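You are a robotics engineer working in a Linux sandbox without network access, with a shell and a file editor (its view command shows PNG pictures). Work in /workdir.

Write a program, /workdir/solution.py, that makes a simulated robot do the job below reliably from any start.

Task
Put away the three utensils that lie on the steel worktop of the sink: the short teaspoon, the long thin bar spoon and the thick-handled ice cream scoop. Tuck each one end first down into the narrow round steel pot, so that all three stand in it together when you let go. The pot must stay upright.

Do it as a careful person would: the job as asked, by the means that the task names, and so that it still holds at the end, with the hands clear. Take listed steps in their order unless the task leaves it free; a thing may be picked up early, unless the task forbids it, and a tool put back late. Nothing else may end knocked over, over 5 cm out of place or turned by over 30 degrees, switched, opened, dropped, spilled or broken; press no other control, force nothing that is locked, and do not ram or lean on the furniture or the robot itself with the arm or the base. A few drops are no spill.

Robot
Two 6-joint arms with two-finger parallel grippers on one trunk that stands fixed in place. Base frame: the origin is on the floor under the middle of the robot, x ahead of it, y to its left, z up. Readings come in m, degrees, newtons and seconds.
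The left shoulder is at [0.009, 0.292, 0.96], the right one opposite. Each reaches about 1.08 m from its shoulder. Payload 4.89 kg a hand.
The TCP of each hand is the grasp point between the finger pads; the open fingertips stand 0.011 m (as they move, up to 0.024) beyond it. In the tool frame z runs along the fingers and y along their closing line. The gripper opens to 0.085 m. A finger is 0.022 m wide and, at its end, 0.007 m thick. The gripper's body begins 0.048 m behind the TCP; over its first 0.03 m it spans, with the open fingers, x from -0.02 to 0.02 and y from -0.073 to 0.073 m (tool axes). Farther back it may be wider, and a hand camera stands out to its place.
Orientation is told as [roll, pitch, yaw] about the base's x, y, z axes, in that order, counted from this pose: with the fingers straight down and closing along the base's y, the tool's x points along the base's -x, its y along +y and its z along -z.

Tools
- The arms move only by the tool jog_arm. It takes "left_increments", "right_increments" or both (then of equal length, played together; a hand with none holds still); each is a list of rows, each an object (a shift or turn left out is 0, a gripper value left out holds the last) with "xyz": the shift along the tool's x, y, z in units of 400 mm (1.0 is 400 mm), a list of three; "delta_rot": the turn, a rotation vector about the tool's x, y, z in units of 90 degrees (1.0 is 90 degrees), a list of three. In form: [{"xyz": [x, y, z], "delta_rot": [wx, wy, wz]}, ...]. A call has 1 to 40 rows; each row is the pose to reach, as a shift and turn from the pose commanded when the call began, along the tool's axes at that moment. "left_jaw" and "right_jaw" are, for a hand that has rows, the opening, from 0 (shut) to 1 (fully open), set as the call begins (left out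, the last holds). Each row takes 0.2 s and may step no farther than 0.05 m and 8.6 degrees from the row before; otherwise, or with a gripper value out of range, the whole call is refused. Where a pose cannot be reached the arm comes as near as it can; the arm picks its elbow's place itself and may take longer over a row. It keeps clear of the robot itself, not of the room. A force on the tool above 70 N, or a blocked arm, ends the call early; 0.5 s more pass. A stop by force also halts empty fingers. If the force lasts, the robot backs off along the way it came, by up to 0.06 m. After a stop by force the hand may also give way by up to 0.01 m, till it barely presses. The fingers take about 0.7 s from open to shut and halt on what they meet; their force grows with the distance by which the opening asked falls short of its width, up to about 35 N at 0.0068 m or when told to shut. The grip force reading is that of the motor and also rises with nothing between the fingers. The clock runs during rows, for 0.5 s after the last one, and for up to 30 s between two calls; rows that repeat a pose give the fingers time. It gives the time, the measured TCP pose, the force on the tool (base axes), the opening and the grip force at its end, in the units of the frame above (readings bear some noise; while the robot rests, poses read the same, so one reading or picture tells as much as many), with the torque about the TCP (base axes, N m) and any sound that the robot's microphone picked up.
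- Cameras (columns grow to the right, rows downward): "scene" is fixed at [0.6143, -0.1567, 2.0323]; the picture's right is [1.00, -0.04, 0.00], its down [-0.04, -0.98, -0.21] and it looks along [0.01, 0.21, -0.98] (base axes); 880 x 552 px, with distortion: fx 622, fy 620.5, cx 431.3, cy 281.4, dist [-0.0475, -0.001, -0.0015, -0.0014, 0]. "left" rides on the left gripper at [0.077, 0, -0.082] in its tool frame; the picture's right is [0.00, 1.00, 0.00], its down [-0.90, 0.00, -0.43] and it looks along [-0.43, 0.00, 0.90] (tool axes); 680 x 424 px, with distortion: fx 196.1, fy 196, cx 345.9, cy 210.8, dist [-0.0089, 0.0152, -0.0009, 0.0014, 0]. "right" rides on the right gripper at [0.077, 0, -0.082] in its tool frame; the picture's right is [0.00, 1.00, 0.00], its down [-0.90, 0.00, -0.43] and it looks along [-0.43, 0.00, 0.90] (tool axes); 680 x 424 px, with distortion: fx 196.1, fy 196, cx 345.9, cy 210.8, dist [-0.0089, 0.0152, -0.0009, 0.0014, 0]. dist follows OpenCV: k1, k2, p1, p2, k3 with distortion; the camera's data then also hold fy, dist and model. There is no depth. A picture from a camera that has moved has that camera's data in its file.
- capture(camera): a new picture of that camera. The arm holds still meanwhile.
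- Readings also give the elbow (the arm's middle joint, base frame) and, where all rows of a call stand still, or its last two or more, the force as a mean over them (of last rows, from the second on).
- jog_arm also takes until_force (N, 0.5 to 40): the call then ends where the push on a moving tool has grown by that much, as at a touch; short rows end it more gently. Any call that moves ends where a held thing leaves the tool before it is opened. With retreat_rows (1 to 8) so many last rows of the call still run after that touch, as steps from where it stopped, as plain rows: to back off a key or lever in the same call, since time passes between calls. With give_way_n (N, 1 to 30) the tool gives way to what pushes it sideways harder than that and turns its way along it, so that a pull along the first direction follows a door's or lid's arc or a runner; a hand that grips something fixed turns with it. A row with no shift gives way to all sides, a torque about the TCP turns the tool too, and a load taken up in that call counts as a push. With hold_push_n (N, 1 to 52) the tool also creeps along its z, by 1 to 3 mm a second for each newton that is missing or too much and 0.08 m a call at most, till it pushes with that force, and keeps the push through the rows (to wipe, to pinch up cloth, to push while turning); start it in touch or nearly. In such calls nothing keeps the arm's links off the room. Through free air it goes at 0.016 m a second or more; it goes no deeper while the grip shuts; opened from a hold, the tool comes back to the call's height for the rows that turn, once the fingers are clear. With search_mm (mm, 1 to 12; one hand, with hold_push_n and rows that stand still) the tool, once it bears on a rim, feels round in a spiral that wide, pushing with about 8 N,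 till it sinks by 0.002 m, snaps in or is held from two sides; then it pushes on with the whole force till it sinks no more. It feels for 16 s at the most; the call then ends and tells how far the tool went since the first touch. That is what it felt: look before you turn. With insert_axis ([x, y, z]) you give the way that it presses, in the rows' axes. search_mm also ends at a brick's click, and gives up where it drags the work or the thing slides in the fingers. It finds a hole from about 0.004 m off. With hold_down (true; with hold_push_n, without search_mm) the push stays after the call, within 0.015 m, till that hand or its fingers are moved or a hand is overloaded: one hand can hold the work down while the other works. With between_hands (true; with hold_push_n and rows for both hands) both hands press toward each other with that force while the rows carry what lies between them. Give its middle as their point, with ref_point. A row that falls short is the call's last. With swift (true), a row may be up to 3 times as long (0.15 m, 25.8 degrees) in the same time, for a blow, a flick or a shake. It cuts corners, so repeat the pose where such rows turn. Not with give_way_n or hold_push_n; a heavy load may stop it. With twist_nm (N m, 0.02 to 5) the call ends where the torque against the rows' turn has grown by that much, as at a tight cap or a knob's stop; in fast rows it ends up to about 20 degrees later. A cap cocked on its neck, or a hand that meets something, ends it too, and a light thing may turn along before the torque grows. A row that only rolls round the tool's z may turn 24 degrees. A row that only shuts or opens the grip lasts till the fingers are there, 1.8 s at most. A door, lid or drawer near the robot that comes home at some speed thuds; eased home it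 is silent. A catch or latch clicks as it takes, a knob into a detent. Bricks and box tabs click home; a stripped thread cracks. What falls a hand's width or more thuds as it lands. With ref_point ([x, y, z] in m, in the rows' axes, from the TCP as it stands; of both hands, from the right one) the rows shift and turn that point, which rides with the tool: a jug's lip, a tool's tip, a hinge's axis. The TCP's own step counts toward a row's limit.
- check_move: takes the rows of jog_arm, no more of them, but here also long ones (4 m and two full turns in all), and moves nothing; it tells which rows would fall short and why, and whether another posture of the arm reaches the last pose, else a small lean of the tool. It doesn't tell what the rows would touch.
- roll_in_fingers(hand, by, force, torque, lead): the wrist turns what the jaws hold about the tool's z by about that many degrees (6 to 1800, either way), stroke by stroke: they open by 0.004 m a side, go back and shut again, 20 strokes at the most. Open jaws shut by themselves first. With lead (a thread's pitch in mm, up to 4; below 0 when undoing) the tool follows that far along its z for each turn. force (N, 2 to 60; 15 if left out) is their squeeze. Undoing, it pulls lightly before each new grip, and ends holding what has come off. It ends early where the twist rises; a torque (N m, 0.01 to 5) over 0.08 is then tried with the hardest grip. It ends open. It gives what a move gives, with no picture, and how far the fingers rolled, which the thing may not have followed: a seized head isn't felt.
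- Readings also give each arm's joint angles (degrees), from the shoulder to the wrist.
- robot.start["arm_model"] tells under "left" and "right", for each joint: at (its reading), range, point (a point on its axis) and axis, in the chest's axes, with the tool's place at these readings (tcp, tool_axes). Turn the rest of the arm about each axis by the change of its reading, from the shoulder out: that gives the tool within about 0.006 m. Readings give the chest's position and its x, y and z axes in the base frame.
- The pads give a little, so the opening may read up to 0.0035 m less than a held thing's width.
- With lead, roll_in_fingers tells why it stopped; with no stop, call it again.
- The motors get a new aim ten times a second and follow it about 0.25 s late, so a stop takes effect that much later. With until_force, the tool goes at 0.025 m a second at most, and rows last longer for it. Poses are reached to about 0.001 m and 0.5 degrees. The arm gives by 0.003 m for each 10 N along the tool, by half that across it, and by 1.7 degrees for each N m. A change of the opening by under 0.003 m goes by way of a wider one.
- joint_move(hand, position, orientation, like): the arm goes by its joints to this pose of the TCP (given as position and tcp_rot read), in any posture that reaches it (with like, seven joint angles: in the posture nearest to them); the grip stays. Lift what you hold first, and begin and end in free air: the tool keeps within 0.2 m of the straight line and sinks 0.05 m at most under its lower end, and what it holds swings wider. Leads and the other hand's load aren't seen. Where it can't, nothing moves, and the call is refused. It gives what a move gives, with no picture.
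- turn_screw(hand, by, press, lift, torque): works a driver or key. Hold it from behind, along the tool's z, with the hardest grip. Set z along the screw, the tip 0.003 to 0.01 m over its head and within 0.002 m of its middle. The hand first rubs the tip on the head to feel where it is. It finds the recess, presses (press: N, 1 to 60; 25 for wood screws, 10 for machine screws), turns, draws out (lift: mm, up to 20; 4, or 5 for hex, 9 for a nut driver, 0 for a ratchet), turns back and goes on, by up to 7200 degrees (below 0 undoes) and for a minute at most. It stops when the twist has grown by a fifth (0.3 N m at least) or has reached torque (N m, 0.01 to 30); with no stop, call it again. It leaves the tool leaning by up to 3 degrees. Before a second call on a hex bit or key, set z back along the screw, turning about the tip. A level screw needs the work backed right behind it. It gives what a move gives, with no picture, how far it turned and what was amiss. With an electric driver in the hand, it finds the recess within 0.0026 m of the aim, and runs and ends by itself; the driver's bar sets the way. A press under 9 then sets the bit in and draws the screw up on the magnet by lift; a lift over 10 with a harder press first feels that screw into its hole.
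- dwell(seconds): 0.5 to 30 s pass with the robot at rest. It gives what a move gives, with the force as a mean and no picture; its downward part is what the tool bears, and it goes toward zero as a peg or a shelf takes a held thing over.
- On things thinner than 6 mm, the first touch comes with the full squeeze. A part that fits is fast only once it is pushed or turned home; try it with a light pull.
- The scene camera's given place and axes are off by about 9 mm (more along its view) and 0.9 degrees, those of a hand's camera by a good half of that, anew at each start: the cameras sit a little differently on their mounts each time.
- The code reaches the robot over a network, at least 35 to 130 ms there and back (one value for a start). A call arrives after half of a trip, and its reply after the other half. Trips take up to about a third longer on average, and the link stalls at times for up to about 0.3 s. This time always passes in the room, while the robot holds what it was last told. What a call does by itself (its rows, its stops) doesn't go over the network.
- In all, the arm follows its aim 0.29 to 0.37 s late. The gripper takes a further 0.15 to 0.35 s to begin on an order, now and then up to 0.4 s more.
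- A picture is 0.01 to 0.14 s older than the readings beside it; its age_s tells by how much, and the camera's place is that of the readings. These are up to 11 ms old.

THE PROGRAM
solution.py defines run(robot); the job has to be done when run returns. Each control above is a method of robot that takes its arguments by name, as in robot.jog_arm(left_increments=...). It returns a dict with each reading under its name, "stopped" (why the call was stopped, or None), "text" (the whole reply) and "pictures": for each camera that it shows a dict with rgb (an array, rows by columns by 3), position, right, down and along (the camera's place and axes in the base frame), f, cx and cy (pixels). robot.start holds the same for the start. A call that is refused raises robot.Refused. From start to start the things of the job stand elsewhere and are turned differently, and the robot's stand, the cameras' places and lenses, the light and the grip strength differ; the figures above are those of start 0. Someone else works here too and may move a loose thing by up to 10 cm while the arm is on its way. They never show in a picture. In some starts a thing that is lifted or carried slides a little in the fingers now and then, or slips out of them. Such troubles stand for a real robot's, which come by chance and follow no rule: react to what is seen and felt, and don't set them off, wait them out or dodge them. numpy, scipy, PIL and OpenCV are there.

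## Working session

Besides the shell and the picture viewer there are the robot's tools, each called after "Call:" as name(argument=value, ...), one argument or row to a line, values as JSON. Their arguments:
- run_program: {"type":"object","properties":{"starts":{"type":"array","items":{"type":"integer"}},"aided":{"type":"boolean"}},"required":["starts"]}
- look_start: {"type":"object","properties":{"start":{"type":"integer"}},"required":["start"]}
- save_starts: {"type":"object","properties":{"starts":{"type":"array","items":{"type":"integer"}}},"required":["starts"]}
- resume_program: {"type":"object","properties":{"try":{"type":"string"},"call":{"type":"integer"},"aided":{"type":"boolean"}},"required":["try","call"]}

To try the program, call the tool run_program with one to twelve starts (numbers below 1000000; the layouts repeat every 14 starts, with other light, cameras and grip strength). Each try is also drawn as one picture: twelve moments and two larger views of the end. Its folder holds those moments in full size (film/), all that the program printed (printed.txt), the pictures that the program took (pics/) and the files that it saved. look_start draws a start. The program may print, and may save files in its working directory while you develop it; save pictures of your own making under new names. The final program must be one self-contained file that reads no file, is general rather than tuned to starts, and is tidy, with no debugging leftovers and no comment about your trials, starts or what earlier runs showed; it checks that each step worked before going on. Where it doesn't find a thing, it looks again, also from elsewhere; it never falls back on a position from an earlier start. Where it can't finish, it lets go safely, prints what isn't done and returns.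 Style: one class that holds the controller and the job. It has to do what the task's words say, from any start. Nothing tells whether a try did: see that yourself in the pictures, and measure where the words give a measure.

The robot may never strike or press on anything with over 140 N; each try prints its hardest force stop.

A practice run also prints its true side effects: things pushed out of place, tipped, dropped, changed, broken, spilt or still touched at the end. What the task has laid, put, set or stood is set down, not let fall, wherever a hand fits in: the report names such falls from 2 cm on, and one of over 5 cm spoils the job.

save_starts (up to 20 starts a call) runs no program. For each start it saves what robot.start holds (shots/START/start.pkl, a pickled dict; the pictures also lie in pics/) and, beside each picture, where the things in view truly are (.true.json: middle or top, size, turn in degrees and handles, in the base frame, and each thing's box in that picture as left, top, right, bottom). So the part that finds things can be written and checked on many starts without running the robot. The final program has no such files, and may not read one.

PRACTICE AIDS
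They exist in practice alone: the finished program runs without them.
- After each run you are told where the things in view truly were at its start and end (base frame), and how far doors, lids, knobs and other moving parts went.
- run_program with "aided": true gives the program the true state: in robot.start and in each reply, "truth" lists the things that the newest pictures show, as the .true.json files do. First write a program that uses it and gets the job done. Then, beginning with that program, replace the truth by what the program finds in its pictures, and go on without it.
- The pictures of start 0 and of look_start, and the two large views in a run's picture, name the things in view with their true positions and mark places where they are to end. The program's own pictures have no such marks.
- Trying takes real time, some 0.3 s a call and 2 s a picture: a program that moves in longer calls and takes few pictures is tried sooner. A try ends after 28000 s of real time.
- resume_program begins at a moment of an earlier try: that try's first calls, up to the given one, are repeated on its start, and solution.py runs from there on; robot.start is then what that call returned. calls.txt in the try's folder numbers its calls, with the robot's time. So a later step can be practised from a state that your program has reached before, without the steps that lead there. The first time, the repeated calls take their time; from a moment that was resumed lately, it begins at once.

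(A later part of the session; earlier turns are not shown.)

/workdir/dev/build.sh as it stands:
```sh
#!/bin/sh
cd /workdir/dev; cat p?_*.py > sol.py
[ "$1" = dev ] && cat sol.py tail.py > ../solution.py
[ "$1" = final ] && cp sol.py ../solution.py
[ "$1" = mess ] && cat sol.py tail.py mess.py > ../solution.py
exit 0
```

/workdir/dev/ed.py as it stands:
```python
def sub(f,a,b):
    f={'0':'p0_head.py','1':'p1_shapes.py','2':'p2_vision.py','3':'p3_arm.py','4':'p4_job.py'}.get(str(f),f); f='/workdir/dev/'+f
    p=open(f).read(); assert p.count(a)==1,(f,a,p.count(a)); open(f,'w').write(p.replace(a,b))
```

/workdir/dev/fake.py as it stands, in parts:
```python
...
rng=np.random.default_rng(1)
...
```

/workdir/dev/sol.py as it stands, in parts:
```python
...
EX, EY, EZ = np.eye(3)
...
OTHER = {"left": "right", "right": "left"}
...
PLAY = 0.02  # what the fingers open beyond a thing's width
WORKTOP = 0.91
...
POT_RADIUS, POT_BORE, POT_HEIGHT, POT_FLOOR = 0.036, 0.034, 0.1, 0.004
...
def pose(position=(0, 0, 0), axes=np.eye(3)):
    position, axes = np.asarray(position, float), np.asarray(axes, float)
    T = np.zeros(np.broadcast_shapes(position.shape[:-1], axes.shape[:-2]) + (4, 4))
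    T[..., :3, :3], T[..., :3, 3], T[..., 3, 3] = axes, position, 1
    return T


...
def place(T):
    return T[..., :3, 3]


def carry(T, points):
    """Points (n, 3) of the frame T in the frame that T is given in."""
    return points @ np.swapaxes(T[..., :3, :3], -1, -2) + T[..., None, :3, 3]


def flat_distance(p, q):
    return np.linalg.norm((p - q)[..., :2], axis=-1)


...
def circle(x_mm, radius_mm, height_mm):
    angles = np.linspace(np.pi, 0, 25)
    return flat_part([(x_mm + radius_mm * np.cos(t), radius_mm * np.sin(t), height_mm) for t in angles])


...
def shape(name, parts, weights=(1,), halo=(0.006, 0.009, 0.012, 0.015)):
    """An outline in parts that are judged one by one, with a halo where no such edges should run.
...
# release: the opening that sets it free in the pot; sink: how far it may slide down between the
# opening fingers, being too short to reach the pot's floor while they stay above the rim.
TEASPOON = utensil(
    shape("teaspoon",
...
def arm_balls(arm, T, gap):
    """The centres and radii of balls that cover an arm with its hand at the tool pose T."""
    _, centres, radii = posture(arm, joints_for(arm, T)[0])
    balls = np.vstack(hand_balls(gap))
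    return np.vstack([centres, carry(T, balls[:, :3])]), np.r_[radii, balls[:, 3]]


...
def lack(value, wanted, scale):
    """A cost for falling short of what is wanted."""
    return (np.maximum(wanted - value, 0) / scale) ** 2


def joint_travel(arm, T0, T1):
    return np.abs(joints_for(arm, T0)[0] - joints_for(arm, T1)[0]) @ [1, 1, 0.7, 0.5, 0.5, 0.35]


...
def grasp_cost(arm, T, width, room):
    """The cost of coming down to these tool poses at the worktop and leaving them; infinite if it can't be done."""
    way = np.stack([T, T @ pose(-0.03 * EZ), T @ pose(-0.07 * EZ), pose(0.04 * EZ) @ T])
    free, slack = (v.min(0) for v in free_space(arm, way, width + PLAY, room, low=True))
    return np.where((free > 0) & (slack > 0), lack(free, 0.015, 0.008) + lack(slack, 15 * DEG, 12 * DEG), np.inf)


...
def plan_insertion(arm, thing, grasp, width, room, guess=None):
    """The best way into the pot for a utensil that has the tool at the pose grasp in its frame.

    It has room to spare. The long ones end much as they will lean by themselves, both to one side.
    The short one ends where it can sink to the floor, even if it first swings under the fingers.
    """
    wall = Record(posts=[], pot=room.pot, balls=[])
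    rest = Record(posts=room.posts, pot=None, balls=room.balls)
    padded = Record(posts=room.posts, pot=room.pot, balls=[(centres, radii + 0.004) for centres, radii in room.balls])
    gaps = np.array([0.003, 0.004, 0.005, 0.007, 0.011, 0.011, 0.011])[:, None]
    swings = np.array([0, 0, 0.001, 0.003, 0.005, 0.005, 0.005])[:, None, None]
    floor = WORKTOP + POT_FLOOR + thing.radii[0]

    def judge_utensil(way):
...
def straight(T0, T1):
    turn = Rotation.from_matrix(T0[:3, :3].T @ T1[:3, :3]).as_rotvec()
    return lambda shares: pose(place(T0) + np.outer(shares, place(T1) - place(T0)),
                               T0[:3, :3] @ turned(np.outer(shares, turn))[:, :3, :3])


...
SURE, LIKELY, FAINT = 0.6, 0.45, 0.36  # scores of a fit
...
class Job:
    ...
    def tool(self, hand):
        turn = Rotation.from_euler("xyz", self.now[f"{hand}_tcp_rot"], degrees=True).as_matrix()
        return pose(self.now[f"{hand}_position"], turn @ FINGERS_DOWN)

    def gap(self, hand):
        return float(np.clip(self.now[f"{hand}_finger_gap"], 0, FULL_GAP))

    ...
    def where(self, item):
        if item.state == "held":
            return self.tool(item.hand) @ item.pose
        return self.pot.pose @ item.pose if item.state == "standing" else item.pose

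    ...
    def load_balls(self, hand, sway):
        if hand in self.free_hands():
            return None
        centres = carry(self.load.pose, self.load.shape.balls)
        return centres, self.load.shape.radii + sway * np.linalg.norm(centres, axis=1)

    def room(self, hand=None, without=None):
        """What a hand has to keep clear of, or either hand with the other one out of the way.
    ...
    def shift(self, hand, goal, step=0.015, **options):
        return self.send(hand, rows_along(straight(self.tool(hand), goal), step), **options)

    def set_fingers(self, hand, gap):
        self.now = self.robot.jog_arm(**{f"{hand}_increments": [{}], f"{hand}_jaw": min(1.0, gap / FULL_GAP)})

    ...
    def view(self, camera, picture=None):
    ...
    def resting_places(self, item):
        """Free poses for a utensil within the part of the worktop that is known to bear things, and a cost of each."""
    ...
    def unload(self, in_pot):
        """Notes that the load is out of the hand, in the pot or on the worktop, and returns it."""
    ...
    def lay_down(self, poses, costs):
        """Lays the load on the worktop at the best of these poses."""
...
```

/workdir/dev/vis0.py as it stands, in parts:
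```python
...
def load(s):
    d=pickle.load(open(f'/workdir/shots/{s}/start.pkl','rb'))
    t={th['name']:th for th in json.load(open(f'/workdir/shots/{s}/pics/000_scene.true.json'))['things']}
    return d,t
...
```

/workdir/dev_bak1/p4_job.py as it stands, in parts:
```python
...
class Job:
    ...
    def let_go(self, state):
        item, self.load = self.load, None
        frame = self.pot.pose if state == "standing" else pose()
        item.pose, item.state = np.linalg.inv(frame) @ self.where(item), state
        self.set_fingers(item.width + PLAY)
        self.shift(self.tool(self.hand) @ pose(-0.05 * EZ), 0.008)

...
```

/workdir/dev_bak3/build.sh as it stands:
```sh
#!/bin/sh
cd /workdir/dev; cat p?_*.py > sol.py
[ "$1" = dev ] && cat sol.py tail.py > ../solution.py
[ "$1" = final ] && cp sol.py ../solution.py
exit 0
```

```bash
cd /workdir/dev; sed -n 1,330p p4_job.py
```

```text
# ---------------------------------------------------------------- the job

SURE, LIKELY, FAINT = 0.6, 0.45, 0.36  # scores of a fit
CLOSE, NEAR, ROUGH = 0.007, 0.015, 0.035  # how far off a place may be; the scene camera gives a rough one
SWAY = 0.12  # how far a load may have swung unseen in the fingers, in radians


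class Job:
    """Controls the robot and does the job.

    A step that does not work raises RuntimeError, or LookupError where a thing is nowhere to be seen.
    Each thing is known as an item whose state is missing, lying, held or standing; its pose is
    given in the base frame, but in the tool frame while held and from the pot's foot while standing.
    """

    def __init__(self, robot):
        self.robot, self.now = robot, robot.start
        self.arms = {hand: read_arm(robot.start, hand) for hand in HANDS}
        self.mounts = {hand: camera_mount(make_view(robot.start["pictures"][hand]), self.tool(hand)) for hand in HANDS}
        self.items = [Record(shape=thing, state="missing", pose=None, error=np.inf, shown=False, score=0,
                             failed_places=[], tried_holds=[]) for thing in (POT, *UTENSILS)]
        self.pot, *self.utensils = self.items
        self.load = None
        self.trail = {hand: [] for hand in HANDS}  # tool poses that the hands have come through
        self.pot_views, self.pot_checked = [], False  # since the pot was last touched
        self.snags = []  # places in the pot where the load's foot has caught
        self.supported = list(WORK_AREA)  # places where the worktop is known to bear things
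        self.spots = grid(np.arange(0.6, 1.25, 0.01), np.arange(-0.6, 0.8, 0.01), [WORKTOP])[None]
        self.orange = np.zeros(self.spots.shape[:2])
        self.rng = np.random.default_rng(0)

    # ------------------------------------------------------------ what is known

    def tool(self, hand):
        turn = Rotation.from_euler("xyz", self.now[f"{hand}_tcp_rot"], degrees=True).as_matrix()
        return pose(self.now[f"{hand}_position"], turn @ FINGERS_DOWN)

    def gap(self, hand):
        return float(np.clip(self.now[f"{hand}_finger_gap"], 0, FULL_GAP))

    def body(self, hand):
        return arm_balls(self.arms[hand], self.tool(hand), self.gap(hand))

    def free_hands(self):
        return [OTHER[self.load.hand]] if self.load else HANDS

    def where(self, item):
        if item.state == "held":
            return self.tool(item.hand) @ item.pose
        return self.pot.pose @ item.pose if item.state == "standing" else item.pose

    def foot(self, item):
        return carry(self.where(item), item.shape.ends)[0]

    def contents(self):
        return [item for item in self.utensils if item.state == "standing"]

    def load_balls(self, hand, sway):
        if hand in self.free_hands():
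            return None
        centres = carry(self.load.pose, self.load.shape.balls)
        return centres, self.load.shape.radii + sway * np.linalg.norm(centres, axis=1)

    def room(self, hand=None, without=None):
        """What a hand has to keep clear of, or either hand with the other one out of the way.

        What is only roughly known is taken larger.
        """
        leans = [item.pose[:3, 0] * [1, 1, 0] for item in self.contents()]
        room = Record(posts=[TAP_ZONE], pot=None, balls=[self.body(OTHER[hand])] if hand else [],
                      lean=unit(sum(leans, 0.01 * EX)))
        if self.orange.max() > 1:
            room.posts.append((self.spots[0, self.orange.argmax()], BOTTLE_RADIUS, WORKTOP + BOTTLE_HEIGHT))
        for item in self.items:
            if item.pose is None or item is without or (item is self.load and hand == item.hand):
                continue
            error = max(item.error, self.pot.error) if item.state == "standing" else item.error
            doubt = np.clip(error - CLOSE, 0, ROUGH)
            if item is not self.pot:
                room.balls.append((carry(self.where(item), item.shape.balls), item.shape.radii + doubt))
                continue
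            room.pot = place(item.pose)
            if doubt:
                room.posts.append((room.pot, POT_RADIUS + doubt, WORKTOP + POT_HEIGHT))
        return room

    def pot_touched(self):
        self.pot_views, self.pot_checked, self.pot.error = [], False, max(self.pot.error, 2 * CLOSE)
        for item in self.contents():
            item.shown = False

    # ------------------------------------------------------------ moving

    def send(self, hand, poses, gap=None, touch=None):
        """Runs a hand through the poses. With touch, it stops at that force and tells if it did."""
        poses = np.concatenate([poses, poses[-1:]])
        while len(poses):
            count = min(40, np.searchsorted(stride(poses, 1.0), 22))
            steps, goal, poses = np.linalg.inv(self.tool(hand)) @ poses[:count], poses[count - 1], poses[count:]
            turns = Rotation.from_matrix(steps[:, :3, :3]).as_rotvec() / (90 * DEG)
            order = {f"{hand}_increments": [{"xyz": shift.tolist(), "delta_rot": turn.tolist()}
                                            for shift, turn in zip(place(steps) / 0.4, turns)]}
            if gap is not None:
                order[f"{hand}_jaw"] = min(1.0, gap / FULL_GAP)
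            if touch:
                order["until_force"] = touch
            self.now = self.robot.jog_arm(**order)
            stopped = self.now["stopped"] or ""
            if self.load and (self.gap(self.load.hand) < 0.4 * self.load.width or "left the tool" in stopped):
                self.lose_load()
            if touch and "as much as was asked" in stopped:
                return True
            if stopped or np.linalg.norm(place(self.tool(hand)) - place(goal)) > 0.012:
                raise RuntimeError(f"the {hand} hand did not get there: {stopped or 'it fell short'}")
        return False

    def shift(self, hand, goal, step=0.015, **options):
        return self.send(hand, rows_along(straight(self.tool(hand), goal), step), **options)

    def set_fingers(self, hand, gap):
        self.now = self.robot.jog_arm(**{f"{hand}_increments": [{}], f"{hand}_jaw": min(1.0, gap / FULL_GAP)})

    def route(self, hand, goal, gap=None, sway=SWAY):
        """A free way to a tool pose; if there is no plain one, by where the hand has been and by random places."""
        task = self.arms[hand], self.tool(hand), goal, gap or self.gap(hand), self.room(hand), self.load_balls(hand, sway)
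        detours = [pose(self.rng.uniform([-0.2, -0.2, 0], 0.2)) @ T for T in 6 * task[1:3]]
        return plan_route(*task, []) or plan_route(*task, self.trail[hand][-6:] + detours)

    def follow(self, hand, legs, gap=None):
        if not legs:
            raise RuntimeError(f"no free way for the {hand} hand")
        self.trail[hand] += [leg(np.zeros(1))[0] for leg in legs]
        step = 0.038 if hand in self.free_hands() else 0.028
        self.send(hand, np.concatenate([rows_along(leg, step) for leg in legs]), gap)

    def travel(self, hand, goal, gap=None, sway=SWAY):
        self.follow(hand, self.route(hand, goal, gap, sway), gap)

    def is_parked(self, hand):
        return np.linalg.norm(place(self.tool(hand)) - place(parked(self.arms[hand]))) < 0.02

    def park(self, hand):
        if hand in self.free_hands() and not self.is_parked(hand):
            self.travel(hand, parked(self.arms[hand]))

    # ------------------------------------------------------------ seeing

    def view(self, camera, picture=None):
        view = make_view(picture or self.robot.capture(camera=camera)["pictures"][camera])
        view.error = ROUGH if camera == "scene" else 0
        for hand in HANDS:
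            if hand == camera:
                view.pose = self.tool(hand) @ self.mounts[hand]
                cover_fingers(view, self.tool(hand), self.gap(hand))
            else:
                cover(view, *self.body(hand))
        self.orange += orange_votes(view, self.spots)
        return view

    def apart(self, view, item):
        """The view with the other things covered, so that they are not taken for this one."""
        view = Record(**{**vars(view), "clear": view.clear.copy()})
        for other in self.items:
            if other is item or other.state == "missing" or not (other.shown or other.error < NEAR):
                continue
            if other is self.pot and item.state in ("held", "standing"):
                cover(view, place(other.pose) + POT_RADIUS * heading(np.linspace(0, 7, 99)) + POT_HEIGHT * EZ, 0.001)
            elif not (item is self.pot and other.state == "lying"):
                cover(view, carry(self.where(other), other.shape.balls), other.shape.radii)
        return view

    def aligned(self, view):
        """A view of the pot, shifted so that it shows the pot just where that is known to be."""
        pot = place(self.pot.pose)
        return Record(**{**vars(view), "pose": pose(pot - view.pot_shown) @ view.pose, "pot": pot})

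    def note(self, view, item, fits, anywhere):
        """Takes the best fit of a thing on the worktop, if it is closer than what is known or shows it elsewhere.

        A new place counts as rough until a second view agrees.
        """
        best, item.shown = 0, False
        for found in fits:
            sight = place(view.pose) - place(found.pose)
            error = view.error or 0.012 * (sight @ sight) / sight[2]
            ends = carry(found.pose, item.shape.ends)
            agrees = item.state == "lying" and (flat_distance(ends, carry(item.pose, item.shape.ends)).max()
                                                < 1.5 * (error + item.error))
            score = found.score - 0.06 * sum(flat_distance(ends, failed).max() < NEAR for failed in item.failed_places)
            needed = FAINT if agrees and item.error < NEAR else LIKELY if agrees or anywhere else np.inf
            if score > needed and score + 0.15 * agrees > best:
                best, item.shown = score + 0.15 * agrees, True
                taken = found.pose, found.score, agrees, error if agrees else max(error, 1.5 * NEAR)
        if not item.shown:
            return
        T, item.score, agrees, error = taken
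        if item is self.pot:
            view.pot_shown = place(T)
            if not agrees:
                self.pot_touched()
        if not agrees or error < 1.3 * item.error:
            item.state, item.pose, item.error = "lying", T, error

    def track(self, view, item, spot=None):
        """Looks for a thing on the worktop where it was last seen and, if need be, round about there or spot."""
        clear, fits, anywhere = self.apart(view, item), [], spot is not None
        if (item.state == "lying" and match(clear, item.shape, item.pose[None])[1][0] @ item.shape.weights > 0.45
                and np.linalg.norm(place(item.pose) - place(view.pose)) < 0.6):
            fits.append(fit_lying(clear, item.shape, item.pose))
        if (fits or anywhere) and (item.error > NEAR or anywhere and not (fits and fits[0].score > SURE)):
            fits += search(clear, item.shape, spot if anywhere else place(item.pose), (0.14, 0.14))
        self.note(view, item, fits, anywhere)

    def observe(self, hand, sought=None, spot=None):
        """Takes a picture with a hand's camera and brings up to date all that it shows."""
        view = self.view(hand)
        for item in self.items:
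            if item.state == "lying" and item is not sought:
                self.track(view, item)
        if sought:
            self.track(view, sought, spot)
        if sought is self.pot and self.pot.shown and not self.pot_checked:
            self.pot_views.append(view)
        return view

    def track_standing(self, item):
        views = [self.apart(self.aligned(view), item) for view in self.pot_views]
        found = fit_standing(views, item.shape, self.where(item), place(self.pot.pose))
        item.shown = found.score > item.shape.shows_at
        if item.shown:
            item.pose, item.error = np.linalg.inv(self.pot.pose) @ found.pose, 0

    def track_load(self):
        """Sees from the side where the pot is, and from both hands how the load sits in the fingers."""
        item, tool = self.load, self.tool(self.load.hand)
        side, item.shown = self.observe(OTHER[item.hand]), False
        if self.pot.shown:
            views = [self.apart(view, item) for view in (self.aligned(side), self.view(item.hand))]
            found = fit_held(views, item.shape, tool @ item.taken, tool, item.width)
            item.shown = found.score > 0.3
            if item.shown:
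                item.pose = np.linalg.inv(tool) @ found.pose

    def go_to_see(self, target, earlier, tools=None):
        """Brings a free hand to where it has a good view of target, away from earlier camera places.

        Given the tool poses of the load's way into the pot, it watches that from the side and leaves it free.
        Returns the hand, or None if neither can go.
        """
        choices = []
        for hand in self.free_hands():
            arm, room = self.arms[hand], self.room(hand if self.load else None)
            T = viewpoints(arm, target)
            eyes = place(T @ pose(HAND_CAMERA))
            sight, distance = unit(target - eyes), np.linalg.norm(target - eyes, axis=1)
            in_the_way = distances(target + np.linspace(0.25, 0.9, 8)[:, None, None] * (eyes - target), room).min(0)
            cost = (8 * distance + lack(in_the_way, 0.025, 0.02) + 0.4 * joint_travel(arm, self.tool(hand), T)
                    + (not self.is_parked(OTHER[hand])) + 0.3 * self.rng.random(len(T)))
            if tools is None:
                cost += lack(-sight[:, 2], 0.9, 0.15)
                room.balls += [fall_zone(item.shape, room.pot) for item in self.contents() if item.error > NEAR]
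            else:
                swing = unit(np.cross(tools[0, :3, 1], EZ))
                cost += ((sight[:, 2] + 0.7) / 0.12) ** 2 + ((np.abs(sight @ swing) - 0.25) / 0.2) ** 2 + 6 * distance
                room.balls += [arm_balls(self.arms[OTHER[hand]], tool, self.load.shape.release) for tool in tools[[0, -1]]]
                room.balls.append(fall_zone(self.load.shape, room.pot))
            for before in earlier:
                cost += lack(np.linalg.norm(eyes - before, axis=1), 0.15, 0.07)
            free, slack = free_space(arm, T, FULL_GAP, room)
            cost += lack(free, 0.055, 0.02) + np.where((free < 0.02) | (slack < 3 * DEG), np.inf, 0)
            choices += [(cost[i], hand, T[i], eyes[i]) for i in np.argsort(cost)[:5] if cost[i] < np.inf]
        for _, hand, T, eye in sorted(choices, key=lambda choice: choice[0]):
            self.park(OTHER[hand])
            if legs := self.route(hand, T, FULL_GAP):
                earlier.append(eye)
                self.follow(hand, legs, FULL_GAP)
                return hand
        return None

    def look_at(self, item, spot, earlier):
        if hand := self.go_to_see(spot + (POT_HEIGHT if item is self.pot else 0.01) * EZ, earlier):
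            self.observe(hand, item, spot)

    def candidates(self, view, item):
        """Where on the whole worktop the view suggests that a thing is, the likeliest first."""
        return search(self.apart(view, item), item.shape, WORK_CENTRE, WORK_REACH, 10)

    def places_to_search(self, item):
        if item.pose is not None:
            yield place(item.pose) * [1, 1, 0] + WORKTOP * EZ
        for hand in HANDS:
            self.park(hand)
        tried = []
        for found in self.candidates(self.view("scene"), item):
            if len(tried) < 3 and all(flat_distance(place(found.pose), spot) > 0.05 for spot in tried):
                tried.append(place(found.pose))
                yield tried[-1]
        yield from WORK_CENTRE + grid((-0.1, 0.12), (0, -0.24, 0.24), [0])

    def find(self, item, error, reach=None):
        """Looks until a thing's place is known to within error; reach limits the number of places tried."""
        earlier, places = [], itertools.islice(self.places_to_search(item), reach)
        for _ in range(14):
            if item.state == "lying" and item.error <= error:
                return
            spot = place(item.pose) if earlier and item.shown else next(places, None)
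            if spot is None:
                break
            self.look_at(item, spot, earlier)
        item.state, item.error = "missing", np.inf
        raise LookupError(f"the {item.shape.name} was not found")

    def take_stock(self):
        """Notes what the first pictures show."""
        pictures = self.robot.start["pictures"]
        for hand in HANDS:
            self.view(hand, pictures[hand])
        view = self.view("scene", pictures["scene"])
        for item in self.items:
            self.note(view, item, self.candidates(view, item), True)
        self.supported += [place(item.pose) for item in self.items if item.shown]

    def check_pot(self):
        """Looks until the pot's place is known closely and what should stand in it has been seen there."""
        if self.load:
            self.stand_back()
        self.find(self.pot, CLOSE)
        earlier = [place(view.pose) for view in self.pot_views]
        for _ in range(4):
            if all(item.shown for item in self.contents()):
```

```bash
cd /workdir/dev; sed -n 331,660p p4_job.py; cat tail.py; cat ed.py
```

```text
                break
            self.look_at(self.pot, place(self.pot.pose), earlier)
            if len(self.pot_views) > 1:
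                for item in self.contents():
                    self.track_standing(item)
        for item in self.contents():
            self.seek_outside(item)
            item.error = min(item.error, NEAR)
        self.pot_checked = bool(self.pot_views)

    def seek_outside(self, item):
        """Looks whether a utensil that was left in the pot lies on the worktop after all.

        If it shows neither in the pot nor outside, the others hide it.
        """
        stray = Record(**{**vars(item), "state": "missing", "pose": laid_flat(self.where(item))})
        for view in self.pot_views[:2]:
            self.note(view, stray, [found for found in self.candidates(view, stray) if found.score > SURE], True)
        if stray.state == "lying" or not item.shown:
            stray.error = ROUGH
            with suppress(LookupError):
                self.find(stray, NEAR, 1 if item.shown else 4)
                if stray.score > SURE + 0.08 * item.shown:
                    vars(item).update(vars(stray))

    # ------------------------------------------------------------ picking up and laying down

    def holds_that_fit(self, item):
        """The hands and holds with which a utensil could go into the pot, and a cost of each."""
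        room, costs, fitting = self.room(without=item), {}, []
        for hand, hold in itertools.product(HANDS, holds_for_pot(item.shape)):
            if (hand, hold.kind) not in costs:
                costs[hand, hold.kind] = plan_insertion(self.arms[hand], item.shape, hold.tool, hold.width, room).cost
            fitting.append((costs[hand, hold.kind] + hold.cost, hand, hold))
        if min(costs.values()) == np.inf:
            self.pot_touched()
            raise RuntimeError(f"no way into the pot for the {item.shape.name}")
        return [choice for choice in fitting if choice[0] < np.inf]

    def any_holds(self, item):
        return [(hold.cost, hand, hold) for hand, hold in itertools.product(HANDS, holds_for_shifting(item.shape))]

    def hold_costs(self, item, choices, poses, later=False):
        """The cost of picking a utensil up by each of the choices from each of the poses.

        With later, those that go in before it are taken to lean out of the pot, whichever way.
        """
        room = self.room(without=item)
        for other in itertools.takewhile(lambda other: later and other is not item, self.utensils):
            if other.state != "standing":
                room.balls.append(fall_zone(other.shape, room.pot))
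        return np.array([cost + item.tried_holds.count((hand, hold.kind))
                         + grasp_cost(self.arms[hand], poses @ hold.tool, hold.width, room)
                         for cost, hand, hold in choices])

    def resting_places(self, item):
        """Free poses for a utensil within the part of the worktop that is known to bear things, and a cost of each."""
        low, high = (limit(self.supported, 0) for limit in (np.min, np.max))
        poses = lying(*self.rng.uniform([low[0], low[1], 0], [high[0], high[1], 2 * np.pi], (3000, 3)).T)
        balls = carry(poses, item.shape.balls)
        free = clearance(balls, item.shape.radii, self.room(without=item), False)
        inside = np.min([balls[..., 0] - low[0] - 0.03, balls[..., 1] - low[1], high[1] - balls[..., 1]], (0, 2))
        cost = lack(free, 0.06, 0.02) + lack(inside, 0.04, 0.025) + 5 * flat_distance(place(poses), place(self.where(item)))
        best = [i for i in np.argsort(cost)[:700] if free[i] > 0.01]
        return poses[best], cost[best]

    def move_aside(self, item, choices, worth):
        """Moves a utensil to where it lies well for one of the choices, if that costs less than worth."""
        poses, onward = self.resting_places(item)
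        onward += self.hold_costs(item, choices, poses, later=True).min(0)
        others = self.any_holds(item)
        here = self.hold_costs(item, others, item.pose[None])[:, 0]
        best = np.argsort(here)[:20]
        totals = here[best] + (self.hold_costs(item, [others[i] for i in best], poses) + onward).min(1)
        if totals.min() < worth:
            self.pick_up(item, *others[best[totals.argmin()]][1:])
            self.lay_down(poses, onward)
        return totals.min() < worth

    def fetch(self, item):
        """Picks a utensil up for the pot or, if it lies badly for that, moves it to where it lies well."""
        self.find(item, NEAR)
        choices = self.holds_that_fit(item)
        direct, detour = self.hold_costs(item, choices, item.pose[None])[:, 0], 6
        if (direct.min() > min(choice[0] for choice in choices) + detour
                and self.move_aside(item, choices, direct.min() - detour)):
            return
        if direct.min() == np.inf:
            item.error = ROUGH
            raise RuntimeError(f"the {item.shape.name} cannot be got at")
        self.pick_up(item, *choices[direct.argmin()][1:])

    def pick_up(self, item, hand, hold):
        item.tried_holds.append((hand, hold.kind))
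        self.park(OTHER[hand])
        opening = hold.width + PLAY
        self.travel(hand, item.pose @ hold.tool @ pose(-0.07 * EZ), opening + 0.02)
        for back in (0.07, 0.03):
            before = item.pose
            self.observe(hand, item, place(item.pose))
            grasp = item.pose @ hold.tool
            if not item.shown:
                item.state, item.error = "missing", np.inf
                raise RuntimeError(f"the {item.shape.name} is not where it was")
            if (flat_distance(place(grasp), place(before @ hold.tool)) > back / 3 or item.error > NEAR
                    or grasp_cost(self.arms[hand], grasp, hold.width, self.room(hand, item)) == np.inf):
                raise RuntimeError(f"the {item.shape.name} lies otherwise than planned for")
            if back > 0.03:
                self.shift(hand, grasp @ pose(-0.03 * EZ), gap=opening)
        if not (self.reach_worktop(hand, grasp, opening) and self.close_on(item, hand, hold)):
            self.set_fingers(hand, opening)
            self.shift(hand, grasp @ pose(-0.06 * EZ))
            item.failed_places.append(carry(item.pose, item.shape.ends))
            item.state, item.error = "missing", np.inf
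            raise RuntimeError(f"the fingers did not get the {item.shape.name}")
        self.shift(hand, pose(0.04 * EZ) @ self.tool(hand), 0.01)

    def reach_worktop(self, hand, grasp, opening):
        """Feels for the worktop with the open fingers and stops just off it; tells if nothing was in the way."""
        depth = (lowest_corner(grasp, opening) - WORKTOP + 0.002) / -grasp[2, 2]
        if (self.shift(hand, grasp @ pose(-0.012 * EZ), 0.005, touch=3)
                or self.shift(hand, grasp @ pose(depth * EZ), 0.002, touch=3)):
            height = lowest_corner(self.tool(hand), opening) - WORKTOP
            if height > 0.004:
                return False
            grasp = pose(height * EZ) @ grasp
        for _ in range(3):
            self.shift(hand, grasp, 0.003)
            if abs(self.tool(hand)[2, 3] - grasp[2, 3]) < 0.0005:
                break
        return True

    def close_on(self, item, hand, hold):
        """Shuts the fingers and makes the utensil the load, if they hold it at the place that was meant."""
        self.set_fingers(hand, 0)
        if abs(self.gap(hand) - hold.width) > 0.0015 + 0.15 * hold.width:
            return False
        item.pose = item.taken = np.linalg.inv(self.tool(hand)) @ laid_flat(self.tool(hand) @ np.linalg.inv(hold.tool))
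        item.state, item.error, item.hand, item.width, item.balks = "held", 0, hand, self.gap(hand), 0
        self.load = item
        return True

    def unload(self, in_pot):
        """Notes that the load is out of the hand, in the pot or on the worktop, and returns it."""
        item, self.load, self.snags = self.load, None, []
        T, height = self.where(item), self.foot(item)[2] - WORKTOP - POT_FLOOR - item.shape.radii[0]
        item.error, item.shown = ROUGH, False
        if in_pot:
            item.state, item.pose = "standing", np.linalg.inv(self.pot.pose) @ pose(-height * EZ) @ T
            self.pot_touched()
        else:
            item.state, item.pose = "lying", laid_flat(T)
        return item

    def lose_load(self):
        foot = self.foot(self.load)
        if max(foot[2], self.tool(self.load.hand)[2, 3]) > WORKTOP + POT_HEIGHT:
            self.pot_touched()
        item = self.unload(flat_distance(foot, place(self.pot.pose)) < POT_RADIUS + 0.01 and foot[2] > WORKTOP + 0.003
                           and self.where(self.load)[2, 0] > 0.7)
        if item.state == "lying":
            item.state, item.error = "missing", np.inf
        self.set_fingers(item.hand, item.width + PLAY)
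        raise RuntimeError(f"the {item.shape.name} slipped out")

    def lay_down(self, poses, costs):
        """Lays the load on the worktop at the best of these poses."""
        item, hand = self.load, self.load.hand
        self.park(OTHER[hand])
        arm, tools = self.arms[hand], poses @ np.linalg.inv(item.taken)
        costs = costs + grasp_cost(arm, tools, item.width, self.room(hand)) + 0.3 * joint_travel(arm, self.tool(hand), tools)
        for goal in tools[np.argsort(costs)[:min(8, np.isfinite(costs).sum())]]:
            if legs := self.route(hand, pose(0.045 * EZ) @ goal):
                break
        else:
            raise RuntimeError(f"no place to lay the {item.shape.name} down")
        self.follow(hand, legs)
        if not self.shift(hand, pose(0.008 * EZ) @ goal, 0.005, touch=3):
            self.shift(hand, pose(-0.003 * EZ) @ goal, 0.002, touch=3)
        item.pose = item.taken
        self.unload(False).error = 0.01
        self.set_fingers(hand, item.width + PLAY)
        self.shift(hand, self.tool(hand) @ pose(-0.06 * EZ), 0.008)

    # ------------------------------------------------------------ into the pot

    def plan_way_in(self, guess=None):
        """The load's way into the pot, near to guess if that will do, with its tool poses from the floor up."""
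        item, room = self.load, self.room(self.load.hand)
        room.balls += [(room.pot + snag[None], np.array([0.004])) for snag in self.snags]
        grasp = np.linalg.inv(item.pose)
        plan = plan_insertion(self.arms[item.hand], item.shape, grasp, item.width, room, guess)
        if plan.cost == np.inf:
            if guess is not None:
                return self.plan_way_in()
            raise RuntimeError(f"no way into the pot for the {item.shape.name} as it is held")
        way = way_into_pot(item.shape, room.pot, plan.values[None])[:, 0]
        plan.tools, plan.feet = way @ grasp, carry(way, item.shape.ends)[:, 0] - room.pot
        return plan

    def wait_near(self, tool, reach, room):
        """Brings the load to within reach of a tool pose, where it has room even if it has swung in the fingers."""
        hand, across = self.load.hand, np.linspace(-1, 1, 9)
        shares = grid(across, across, across[4:])
        T, load = pose(reach * shares) @ tool, self.load_balls(hand, SWAY)
        free, slack = free_space(self.arms[hand], T, self.load.width, room, load)
        cost = (lack(free, 0.02, 0.005) + lack(slack, 5 * DEG, 2 * DEG) + 4 * np.linalg.norm(shares, axis=1)
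                + lack(carry(T, load[0])[..., 0].mean(1), 0.68, 0.04))
        self.travel(hand, T[cost.argmin()])

    def stand_back(self):
        """Takes the load out of the way of a view into the pot."""
        hand = self.load.hand
        room = self.room(hand)
        room.posts.append((room.pot, 0.1, np.inf))
        self.wait_near(self.tool(hand), 0.2, room)

    def line_up(self, plan):
        """Brings the load's foot just over the mouth while the free hand watches, and returns the plan from there."""
        item, earlier = self.load, []
        item.shown = False
        for _ in range(7):
            if not item.shown:
                mouth = place(self.pot.pose) + (POT_HEIGHT + 0.025) * EZ
                if len(earlier) == 3 or not self.go_to_see(mouth, earlier, plan.tools):
                    break
            self.track_load()
            if item.shown:
                miss = self.foot(item) - place(self.pot.pose) - plan.feet[-2]
                if np.linalg.norm(miss) < 0.006:
                    plan.tools = pose(place(self.tool(item.hand)) - miss - place(plan.tools[-2])) @ plan.tools
                    return plan
                plan = self.plan_way_in(plan.values)
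                self.travel(item.hand, plan.tools[-2], sway=0)
        self.pot_touched()
        raise RuntimeError(f"the {item.shape.name} was not seen in line with the pot")

    def stand_in_pot(self):
        item, hand = self.load, self.load.hand
        item.balks += 1
        self.park(OTHER[hand])
        plan = self.plan_way_in()
        self.wait_near(plan.tools[-1], 0.08, self.room(hand))
        plan = self.line_up(plan)
        entry, end = plan.tools[4], plan.tools[0]
        if item.shape.sink == 0:
            end = pose(-0.004 * EZ) @ end
        self.shift(hand, plan.tools[-2])
        met = (self.shift(hand, entry, 0.004, touch=2.5) or self.shift(hand, straight(end, entry)([0.1])[0], 0.003, touch=2.5)
               or self.shift(hand, end, 0.0015, touch=2.5))
        if met and self.foot(item)[2] - WORKTOP > min(plan.feet[0, 2] + 0.012 * item.balks + 0.005, 0.05):
            self.snags.append(self.foot(item) - place(self.pot.pose) - 0.005 * EZ)
            self.pot_touched()
            if self.tool(hand)[2, 3] < entry[2, 3]:
                self.shift(hand, entry, 0.005)
            self.shift(hand, plan.tools[-1], 0.008)
            raise RuntimeError(f"the {item.shape.name} caught on the way in")
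        self.unload(True)
        self.set_fingers(hand, item.shape.release)
        self.shift(hand, self.tool(hand) @ pose(-0.06 * EZ), 0.008)

    # ------------------------------------------------------------ the whole

    def keep_accessible(self, item):
        """A step toward having a utensil where the others cannot shut it in; tells when there is no more to do."""
        if self.load:
            self.lay_down(*self.resting_places(self.load))
        self.find(item, ROUGH)
        if self.hold_costs(item, self.any_holds(item), item.pose[None], later=True).min() < 3:
            return True
        self.find(item, NEAR)
        return not self.move_aside(item, self.holds_that_fit(item), np.inf)

    def put_away(self, item):
        """A step toward having a utensil stand in the pot; tells when it does."""
        if item.state == "standing":
            return True
        if not self.load:
            self.fetch(item)
        elif self.load is item and item.balks < 3:
            self.stand_in_pot()
        else:
            self.lay_down(*self.resting_places(self.load))
        return False

    def persist(self, step, item, limit):
        """Repeats a step until it is through, a thing cannot be found or the same trouble keeps coming back."""
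        troubles = []
        for _ in range(limit):
            try:
                if not self.pot_checked:
                    self.check_pot()
                elif step(item):
                    return
            except (LookupError, RuntimeError, self.robot.Refused) as trouble:
                print(trouble)
                troubles.append(str(trouble))
                if isinstance(trouble, LookupError) or troubles.count(str(trouble)) > 4:
                    return

    def finish(self):
        """Lays down what is still in a hand, takes the hands away and tells what is not done."""
        for _ in range(4):
            try:
                if self.load:
                    self.lay_down(*self.resting_places(self.load))
                for hand in sorted(HANDS, key=lambda _: self.rng.random()):
                    self.park(hand)
                break
            except (RuntimeError, self.robot.Refused) as trouble:
                print(trouble)
        for item in self.utensils:
            if item.state != "standing":
                print(f"Not done: the {item.shape.name} is not in the pot.")
            elif not (item.shown and self.pot_checked):
                print(f"Not confirmed: the {item.shape.name} was let go in the pot, but could not be seen there.")

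    def run(self):
        self.take_stock()
        for item in self.utensils[1:]:
            self.persist(self.keep_accessible, item, 6)
        for item in 2 * self.utensils:
            self.persist(self.put_away, item, 24)
        self.finish()


def run(robot):
    Job(robot).run()


# ================= development tail (not part of the final program)
import pickle, time, traceback
np.set_printoptions(precision=4, suppress=True, linewidth=220)
_S = Record(truth={}, n=0, m=0, job=None, scores=[], log=True)
_H = {'p': .05, 't': .007, 'i': .013, 'b': .0035}

def _truth(r, merge=False):
    t = r.get('truth')
    if t:
        t = t['things'] if isinstance(t, dict) else t
        _S.truth = {**(_S.truth if merge else {}), **{th['name']: th for th in t}}
        if 'steel spoon pot' in _S.truth: _S.truth['pot'] = _S.truth['steel spoon pot']
    return r

class _Robot:
    def __init__(s, r): s.r = r; s.start = r.start; s.Refused = r.Refused; s.calls = 0; s.moved = True; _truth(r.start)
    def jog_arm(s, **k):
        s.calls += 1; s.moved = True
        r = s.r.jog_arm(**k); h = 'left' if 'left_increments' in k else 'right'
        odd = r['stopped'] and 'as much as was asked' not in r['stopped']
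        if odd or r.get('sound') or (r['stopped'] and k.get('until_force') != 3):
            print(f"    [{s.calls}] t={r['time']} {h} rows {len(k[h+'_increments'])} pos {r[h+'_position']} F {r[h+'_force']} gap {r[h+'_finger_gap']} :: {(r['stopped'] or '')[:110 if odd else 30]} {r.get('sound') or ''}")
        return r
    def capture(s, camera):
        s.calls += 1
        r = _truth(s.r.capture(camera=camera), not s.moved); _S.pic = r['pictures'][camera]; _S.cam = camera; s.moved = False
        return r

def _state(job):
    return dict(items={v.shape.name: {a: b for a, b in vars(v).items() if a != 'shape'} for v in job.items}, hand=None,
                load=job.load.shape.name if job.load else None, mounts=dict(job.mounts), checked=job.pot_checked,
                now={k: v for k, v in job.now.items() if k not in ('pictures', 'truth', 'arm_model')})

def _off(k, T, th):
    """error of the centre (mm) and of the axis (deg)"""
    c = carry(T, np.array([[0, 0, _H[k[0]]]]))[0]; s = f"d{np.round((c - th['centre']) * 1000).astype(int).tolist()}".replace(' ', '')
    if k != 'pot' and th.get('handles'):
        a = unit(np.subtract(th['centre'], th['handles'][0])); s += f" a{np.degrees(np.arccos(np.clip(a @ T[:3, 0], -1, 1))):.0f}"
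    return s

def _report(job):
    out = []
    for it in job.items:
        k = it.shape.name
        if it.pose is None or not it.shown: continue
        T = job.where(it); s = f"{k[0]}:{it.state[0]}"
        if _S.truth.get(k): s += ' ' + _off(k, T, _S.truth[k])
        if it.state == 'lying': s += f" e{it.error * 1000:.0f}"
        if it.state == 'standing': s += f" az{np.degrees(azimuth(T[:3, 0])):.0f} el{np.degrees(np.arcsin(T[2, 0])):.0f}"
        out.append(s)
    return ' | '.join(out)

def _wrap(name, before=None, after=None):
    f = getattr(Job, name)
    def g(self, *a, **k):
        if before: before(self, *a, **k)
        r = f(self, *a, **k)
        if after: after(self, r, *a, **k)
        return r
    setattr(Job, name, g)

def _png(im): return cv2.imencode('.png', np.asarray(im))[1]
def _pre_obs(self, *a, **k): _S.before = pickle.dumps(_state(self)); _S.scores = []
def _post_obs(self, r, hand, sought=None, spot=None):
    if _S.log:
        pickle.dump(dict(pic={**_S.pic, 'rgb': _png(_S.pic['rgb'])}, cam=_S.cam, truth=_S.truth, before=pickle.loads(_S.before), after=_state(self),
                         sought=sought.shape.name if sought else None, spot=spot), open(f'obs{_S.n:03d}.pkl', 'wb'))
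    print(f"  obs{_S.n:03d} [{self.robot.calls}] t={self.now['time']} {hand} {_report(self)}  {' '.join(_S.scores)}"); _S.n += 1
_wrap('observe', _pre_obs, _post_obs)
_wrap('note', lambda self, v, it, fits, anywhere: fits and _S.scores.append(f"{it.shape.name[0]}{fits[0].score:.2f}" + (f"/{max(f.score for f in fits[1:]):.2f}" if len(fits) > 1 else '')))
def _logged(name):
    f = globals()[name]
    def g(views, thing, *a):
        r = f(views, thing, *a); th = _S.truth.get(thing.name)
        vs = [{**{k: getattr(v, k) for k in ('pose', 'focal', 'centre', 'dist', 'pot')}, 'rgb': _png(v.rgb), 'clear': _png(v.clear.astype(np.uint8))} for v in views]
        if _S.log: pickle.dump(dict(kind=name, views=vs, name=thing.name, args=a, result=vars(r), truth=_S.truth), open(f'fit{_S.m:03d}.pkl', 'wb'))
        extra = str(np.round(r.values * [1000, 1000, 1000, 57.3, 57.3, 57.3]).astype(int).tolist()) + (' taken ' + _off(thing.name, a[0], th) if th else '') if name == 'fit_held' else ''
        print(f"    fit{_S.m:03d} {name[4:]} {thing.name[:3]} {r.score:.2f} {np.round(r.scores, 2).tolist()} {_off(thing.name, r.pose, th) if th else ''} {extra}"); _S.m += 1
        return r
    globals()[name] = g
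_logged('fit_held'); _logged('fit_standing')
_wrap('take_stock', None, lambda self, r: print('ready', _report(self), _S.scores[-4:]))
_wrap('pick_up', lambda self, it, hand, hold: print('PICK', it.shape.name, hand, hold.kind, f'cost {hold.cost:.1f} t={self.now["time"]}'), lambda self, r, it, *a: print('  width', it.width))
_wrap('check_pot', None, lambda self, r: print('CHECKED', _report(self), 'truth pot', _S.truth.get('pot', {}).get('centre')))
_wrap('lay_down', lambda self, *a: print('LAY DOWN'))
_wrap('unload', lambda self, s: print('UNLOAD in pot' if s else 'UNLOAD', f'[{self.robot.calls}] foot', np.round((self.foot(self.load) - place(self.pot.pose)) * 1000)))
def _post_plan(self, plan, *a):
    al = (plan.tools[0] @ self.load.pose @ self.load.shape.spine)[:3, 0]; z = plan.tools[0][:3, 2]
    print(f"  plan cost {plan.cost:.1f} lean {np.degrees(np.arccos(al[2])):.0f} dir {np.degrees(azimuth(al)):.0f} tool az {np.degrees(azimuth(z)):.0f} el {np.degrees(np.arcsin(-z[2])):.0f} v {np.round(plan.values[:6] * 1000).astype(int).tolist()} foot z {plan.feet[0, 2]:.3f}")
_wrap('plan_way_in', None, _post_plan)

def run(robot):
    t0 = time.process_time()
    job = Job(_Robot(robot))
    try: job.run()
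    except Exception: print(traceback.format_exc())
    print('END t', job.now['time'], 'cpu', round(time.process_time() - t0), {v.shape.name: v.state for v in job.items})
def sub(f,a,b):
    f={'0':'p0_head.py','1':'p1_shapes.py','2':'p2_vision.py','3':'p3_arm.py','4':'p4_job.py'}.get(str(f),f); f='/workdir/dev/'+f
    p=open(f).read(); assert p.count(a)==1,(f,a,p.count(a)); open(f,'w').write(p.replace(a,b))
```

```bash
cd /workdir/dev; rm -rf ../dev_bak4; mkdir ../dev_bak4; cp p?_*.py tail.py ../dev_bak4/; cat > _e.py <<'EOF'
from ed import sub
sub(1, """# opening fingers, being too short to reach the pot's floor while they stay above the rim.
""", """# opening fingers, being too short to reach the pot's floor while they stay above the rim;
# shows_at: the score of a fit from which it counts as seen in the pot.
""")
sub(3, """    The short one ends where it can sink to the floor, even if it first swings under the fingers.
""", """    The short one ends nearly upright, leaning a little toward the hand, over a free way to the floor.
""")
sub(4, """SURE, LIKELY, FAINT = 0.6, 0.45, 0.36  # scores of a fit
""", """SURE, LIKELY, FAINT, IN_HAND = 0.6, 0.45, 0.36, 0.3  # scores of a fit
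""")
sub(4, "item.shown = found.score > 0.3\n", "item.shown = found.score > IN_HAND\n")
sub(4, """        item.pose = item.taken
        self.unload(False).error = 0.01
        self.set_fingers(hand, item.width + PLAY)
        self.shift(hand, self.tool(hand) @ pose(-0.06 * EZ), 0.008)
""", """        item.pose = item.taken
        self.let_go(in_pot=False)
        item.error = 0.01

    def set_down_here(self):
        \"\"\"Lowers the load just as it is held until it rests on something, and lets go of it.\"\"\"
        hand, height = self.load.hand, carry(self.where(self.load), self.load.shape.balls)[:, 2].min() - WORKTOP
        self.shift(hand, pose(-height * EZ) @ self.tool(hand), 0.005, touch=3)
        self.let_go(in_pot=False)
""")
sub(4, """        self.unload(True)
        self.set_fingers(hand, item.shape.release)
        self.shift(hand, self.tool(hand) @ pose(-0.06 * EZ), 0.008)
""", """        self.let_go(in_pot=True)
""")
sub(4, """    def lose_load(self):
""", """    def let_go(self, in_pot):
        item = self.unload(in_pot)
        self.set_fingers(item.hand, item.shape.release if in_pot else item.width + PLAY)
        self.shift(item.hand, self.tool(item.hand) @ pose(-0.06 * EZ), 0.008)

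    def lose_load(self):
""")
sub(4, """        self.robot, self.now = robot, robot.start
""", """        self.robot, self.now = robot, robot.start
        self.setbacks = (RuntimeError, LookupError, ValueError, robot.Refused)
""")
sub(4, "except (LookupError, RuntimeError, self.robot.Refused) as trouble:", "except self.setbacks as trouble:")
sub(4, """        for _ in range(4):
            try:
                if self.load:
                    self.lay_down(*self.resting_places(self.load))
""", """        for attempt in range(6):
            try:
                if self.load and attempt < 3:
                    self.lay_down(*self.resting_places(self.load))
                elif self.load:
                    self.set_down_here()
""")
sub(4, "except (RuntimeError, self.robot.Refused) as trouble:", "except self.setbacks as trouble:")
EOF
python _e.py; sed -i 's/^_wrap(.unload., lambda self, s:/_wrap("unload", lambda self, s:/' tail.py; awk 'length > 120 {print FILENAME": "FNR": "length": "$0}' p?_*.py
```

```text
p2_vision.py: 250: 126:             cv2.circle(view.clear, tuple(np.rint(pixel).astype(int).tolist()), int(radius * view.focal[0] / depth) + 2, 0, -1)
p3_arm.py: 179: 121:     heights = (POT_FLOOR + thing.radii[0] + thing.sink * np.clip(v[:, 7], 0, 1), POT_HEIGHT, POT_HEIGHT + thing.radii[0])
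p3_arm.py: 297: 121:         stops += [pose(up * EZ + back * inward) @ T for up, back in ((0.05, 0), (0.13, 0.03), (0.25, 0.1), (0.06, 0.15))]
p4_job.py: 126: 122:         task = self.arms[hand], self.tool(hand), goal, gap or self.gap(hand), self.room(hand), self.load_balls(hand, sway)
p4_job.py: 266: 123:                 room.balls += [arm_balls(self.arms[OTHER[hand]], tool, self.load.shape.release) for tool in tools[[0, -1]]]
p4_job.py: 394: 124:         cost = lack(free, 0.06, 0.02) + lack(inside, 0.04, 0.025) + 5 * flat_distance(place(poses), place(self.where(item)))
p4_job.py: 507: 125:         costs = costs + grasp_cost(arm, tools, item.width, self.room(hand)) + 0.3 * joint_travel(arm, self.tool(hand), tools)
p4_job.py: 590: 126:         met = (self.shift(hand, entry, 0.004, touch=2.5) or self.shift(hand, straight(end, entry)([0.1])[0], 0.003, touch=2.5)
```

```bash
cd /workdir/dev; cat > _e.py <<'EOF'
from ed import sub
sub(2, """            cv2.circle(view.clear, tuple(np.rint(pixel).astype(int).tolist()), int(radius * view.focal[0] / depth) + 2, 0, -1)
""", """            middle = tuple(np.rint(pixel).astype(int).tolist())
            cv2.circle(view.clear, middle, int(radius * view.focal[0] / depth) + 2, 0, -1)
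""")
sub(3, """    heights = (POT_FLOOR + thing.radii[0] + thing.sink * np.clip(v[:, 7], 0, 1), POT_HEIGHT, POT_HEIGHT + thing.radii[0])
""", """    heights = POT_FLOOR + thing.radii[0] + thing.sink * np.clip(v[:, 7], 0, 1), POT_HEIGHT, POT_HEIGHT + thing.radii[0]
""")
sub(3, """        stops += [pose(up * EZ + back * inward) @ T for up, back in ((0.05, 0), (0.13, 0.03), (0.25, 0.1), (0.06, 0.15))]
""", """        for up, back in ((0.05, 0), (0.13, 0.03), (0.25, 0.1), (0.06, 0.15)):
            stops.append(pose(up * EZ + back * inward) @ T)
""")
sub(4, """        task = self.arms[hand], self.tool(hand), goal, gap or self.gap(hand), self.room(hand), self.load_balls(hand, sway)
        detours = [pose(self.rng.uniform([-0.2, -0.2, 0], 0.2)) @ T for T in 6 * task[1:3]]
""", """        ends = self.tool(hand), goal
        task = self.arms[hand], *ends, gap or self.gap(hand), self.room(hand), self.load_balls(hand, sway)
        detours = [pose(self.rng.uniform([-0.2, -0.2, 0], 0.2)) @ T for T in 6 * ends]
""")
sub(4, """                room.balls += [arm_balls(self.arms[OTHER[hand]], tool, self.load.shape.release) for tool in tools[[0, -1]]]
""", """                for tool in tools[[0, -1]]:
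                    room.balls.append(arm_balls(self.arms[OTHER[hand]], tool, self.load.shape.release))
""")
sub(4, """        cost = lack(free, 0.06, 0.02) + lack(inside, 0.04, 0.025) + 5 * flat_distance(place(poses), place(self.where(item)))
""", """        away = flat_distance(place(poses), place(self.where(item)))
        cost = lack(free, 0.06, 0.02) + lack(inside, 0.04, 0.025) + 5 * away
""")
sub(4, """        costs = costs + grasp_cost(arm, tools, item.width, self.room(hand)) + 0.3 * joint_travel(arm, self.tool(hand), tools)
""", """        costs = (costs + grasp_cost(arm, tools, item.width, self.room(hand))
                 + 0.3 * joint_travel(arm, self.tool(hand), tools))
""")
sub(4, """        met = (self.shift(hand, entry, 0.004, touch=2.5) or self.shift(hand, straight(end, entry)([0.1])[0], 0.003, touch=2.5)
               or self.shift(hand, end, 0.0015, touch=2.5))
""", """        stages = (entry, 0.004), (straight(end, entry)([0.1])[0], 0.003), (end, 0.0015)
        met = any(self.shift(hand, goal, step, touch=2.5) for goal, step in stages)
""")
EOF
python _e.py; awk 'length > 120 {print FILENAME": "FNR": "length": "$0}' p?_*.py; ./build.sh dev; python -c "import ast;ast.parse(open('/workdir/solution.py').read())"; python -m pyflakes sol.py 2>&1 | head; time python fake.py 3 2>&1 | tail -15
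```

```text
python3.13: No module named pyflakes
UNLOAD in pot [0] foot [-19.   2.  12.]
CHECKED p:l e4 | i:s az-5 el60 | b:l e2 | t:l e5 truth pot None
PICK bar spoon right (0.02, 0, False) cost 0.0 t=91.2
  width 0.004
  plan cost 2.2 lean 16 dir -12 tool az 50 el 8 v [-17, -23, 9, -29, -4, -16] foot z 0.008
  plan cost 2.2 lean 17 dir -12 tool az 49 el 8 v [-18, -23, 9, -29, -4, -16] foot z 0.008
UNLOAD in pot [0] foot [-18. -23.   4.]
CHECKED p:l e5 | i:s az-5 el60 | b:s az-13 el64 | t:l e5 truth pot None
PICK teaspoon left (0.008, 20, False) cost 0.3 t=143.4
  width 0.006
  plan cost 2.3 lean 6 dir -178 tool az 3 el 18 v [12, 24, 7, 24, 1, 17] foot z 0.045
  plan cost 2.3 lean 6 dir -176 tool az 0 el 18 v [13, 24, 7, 23, 1, 18] foot z 0.045
UNLOAD in pot [0] foot [13. 24. 45.]
CHECKED p:l e4 | i:s az-5 el60 | b:s az-13 el64 | t:s az165 el67 truth pot None
END 198.8 ['l', 's', 's', 's'] cpu 58
real	0m58.955s
user	0m56.043s
sys	0m2.475s
```

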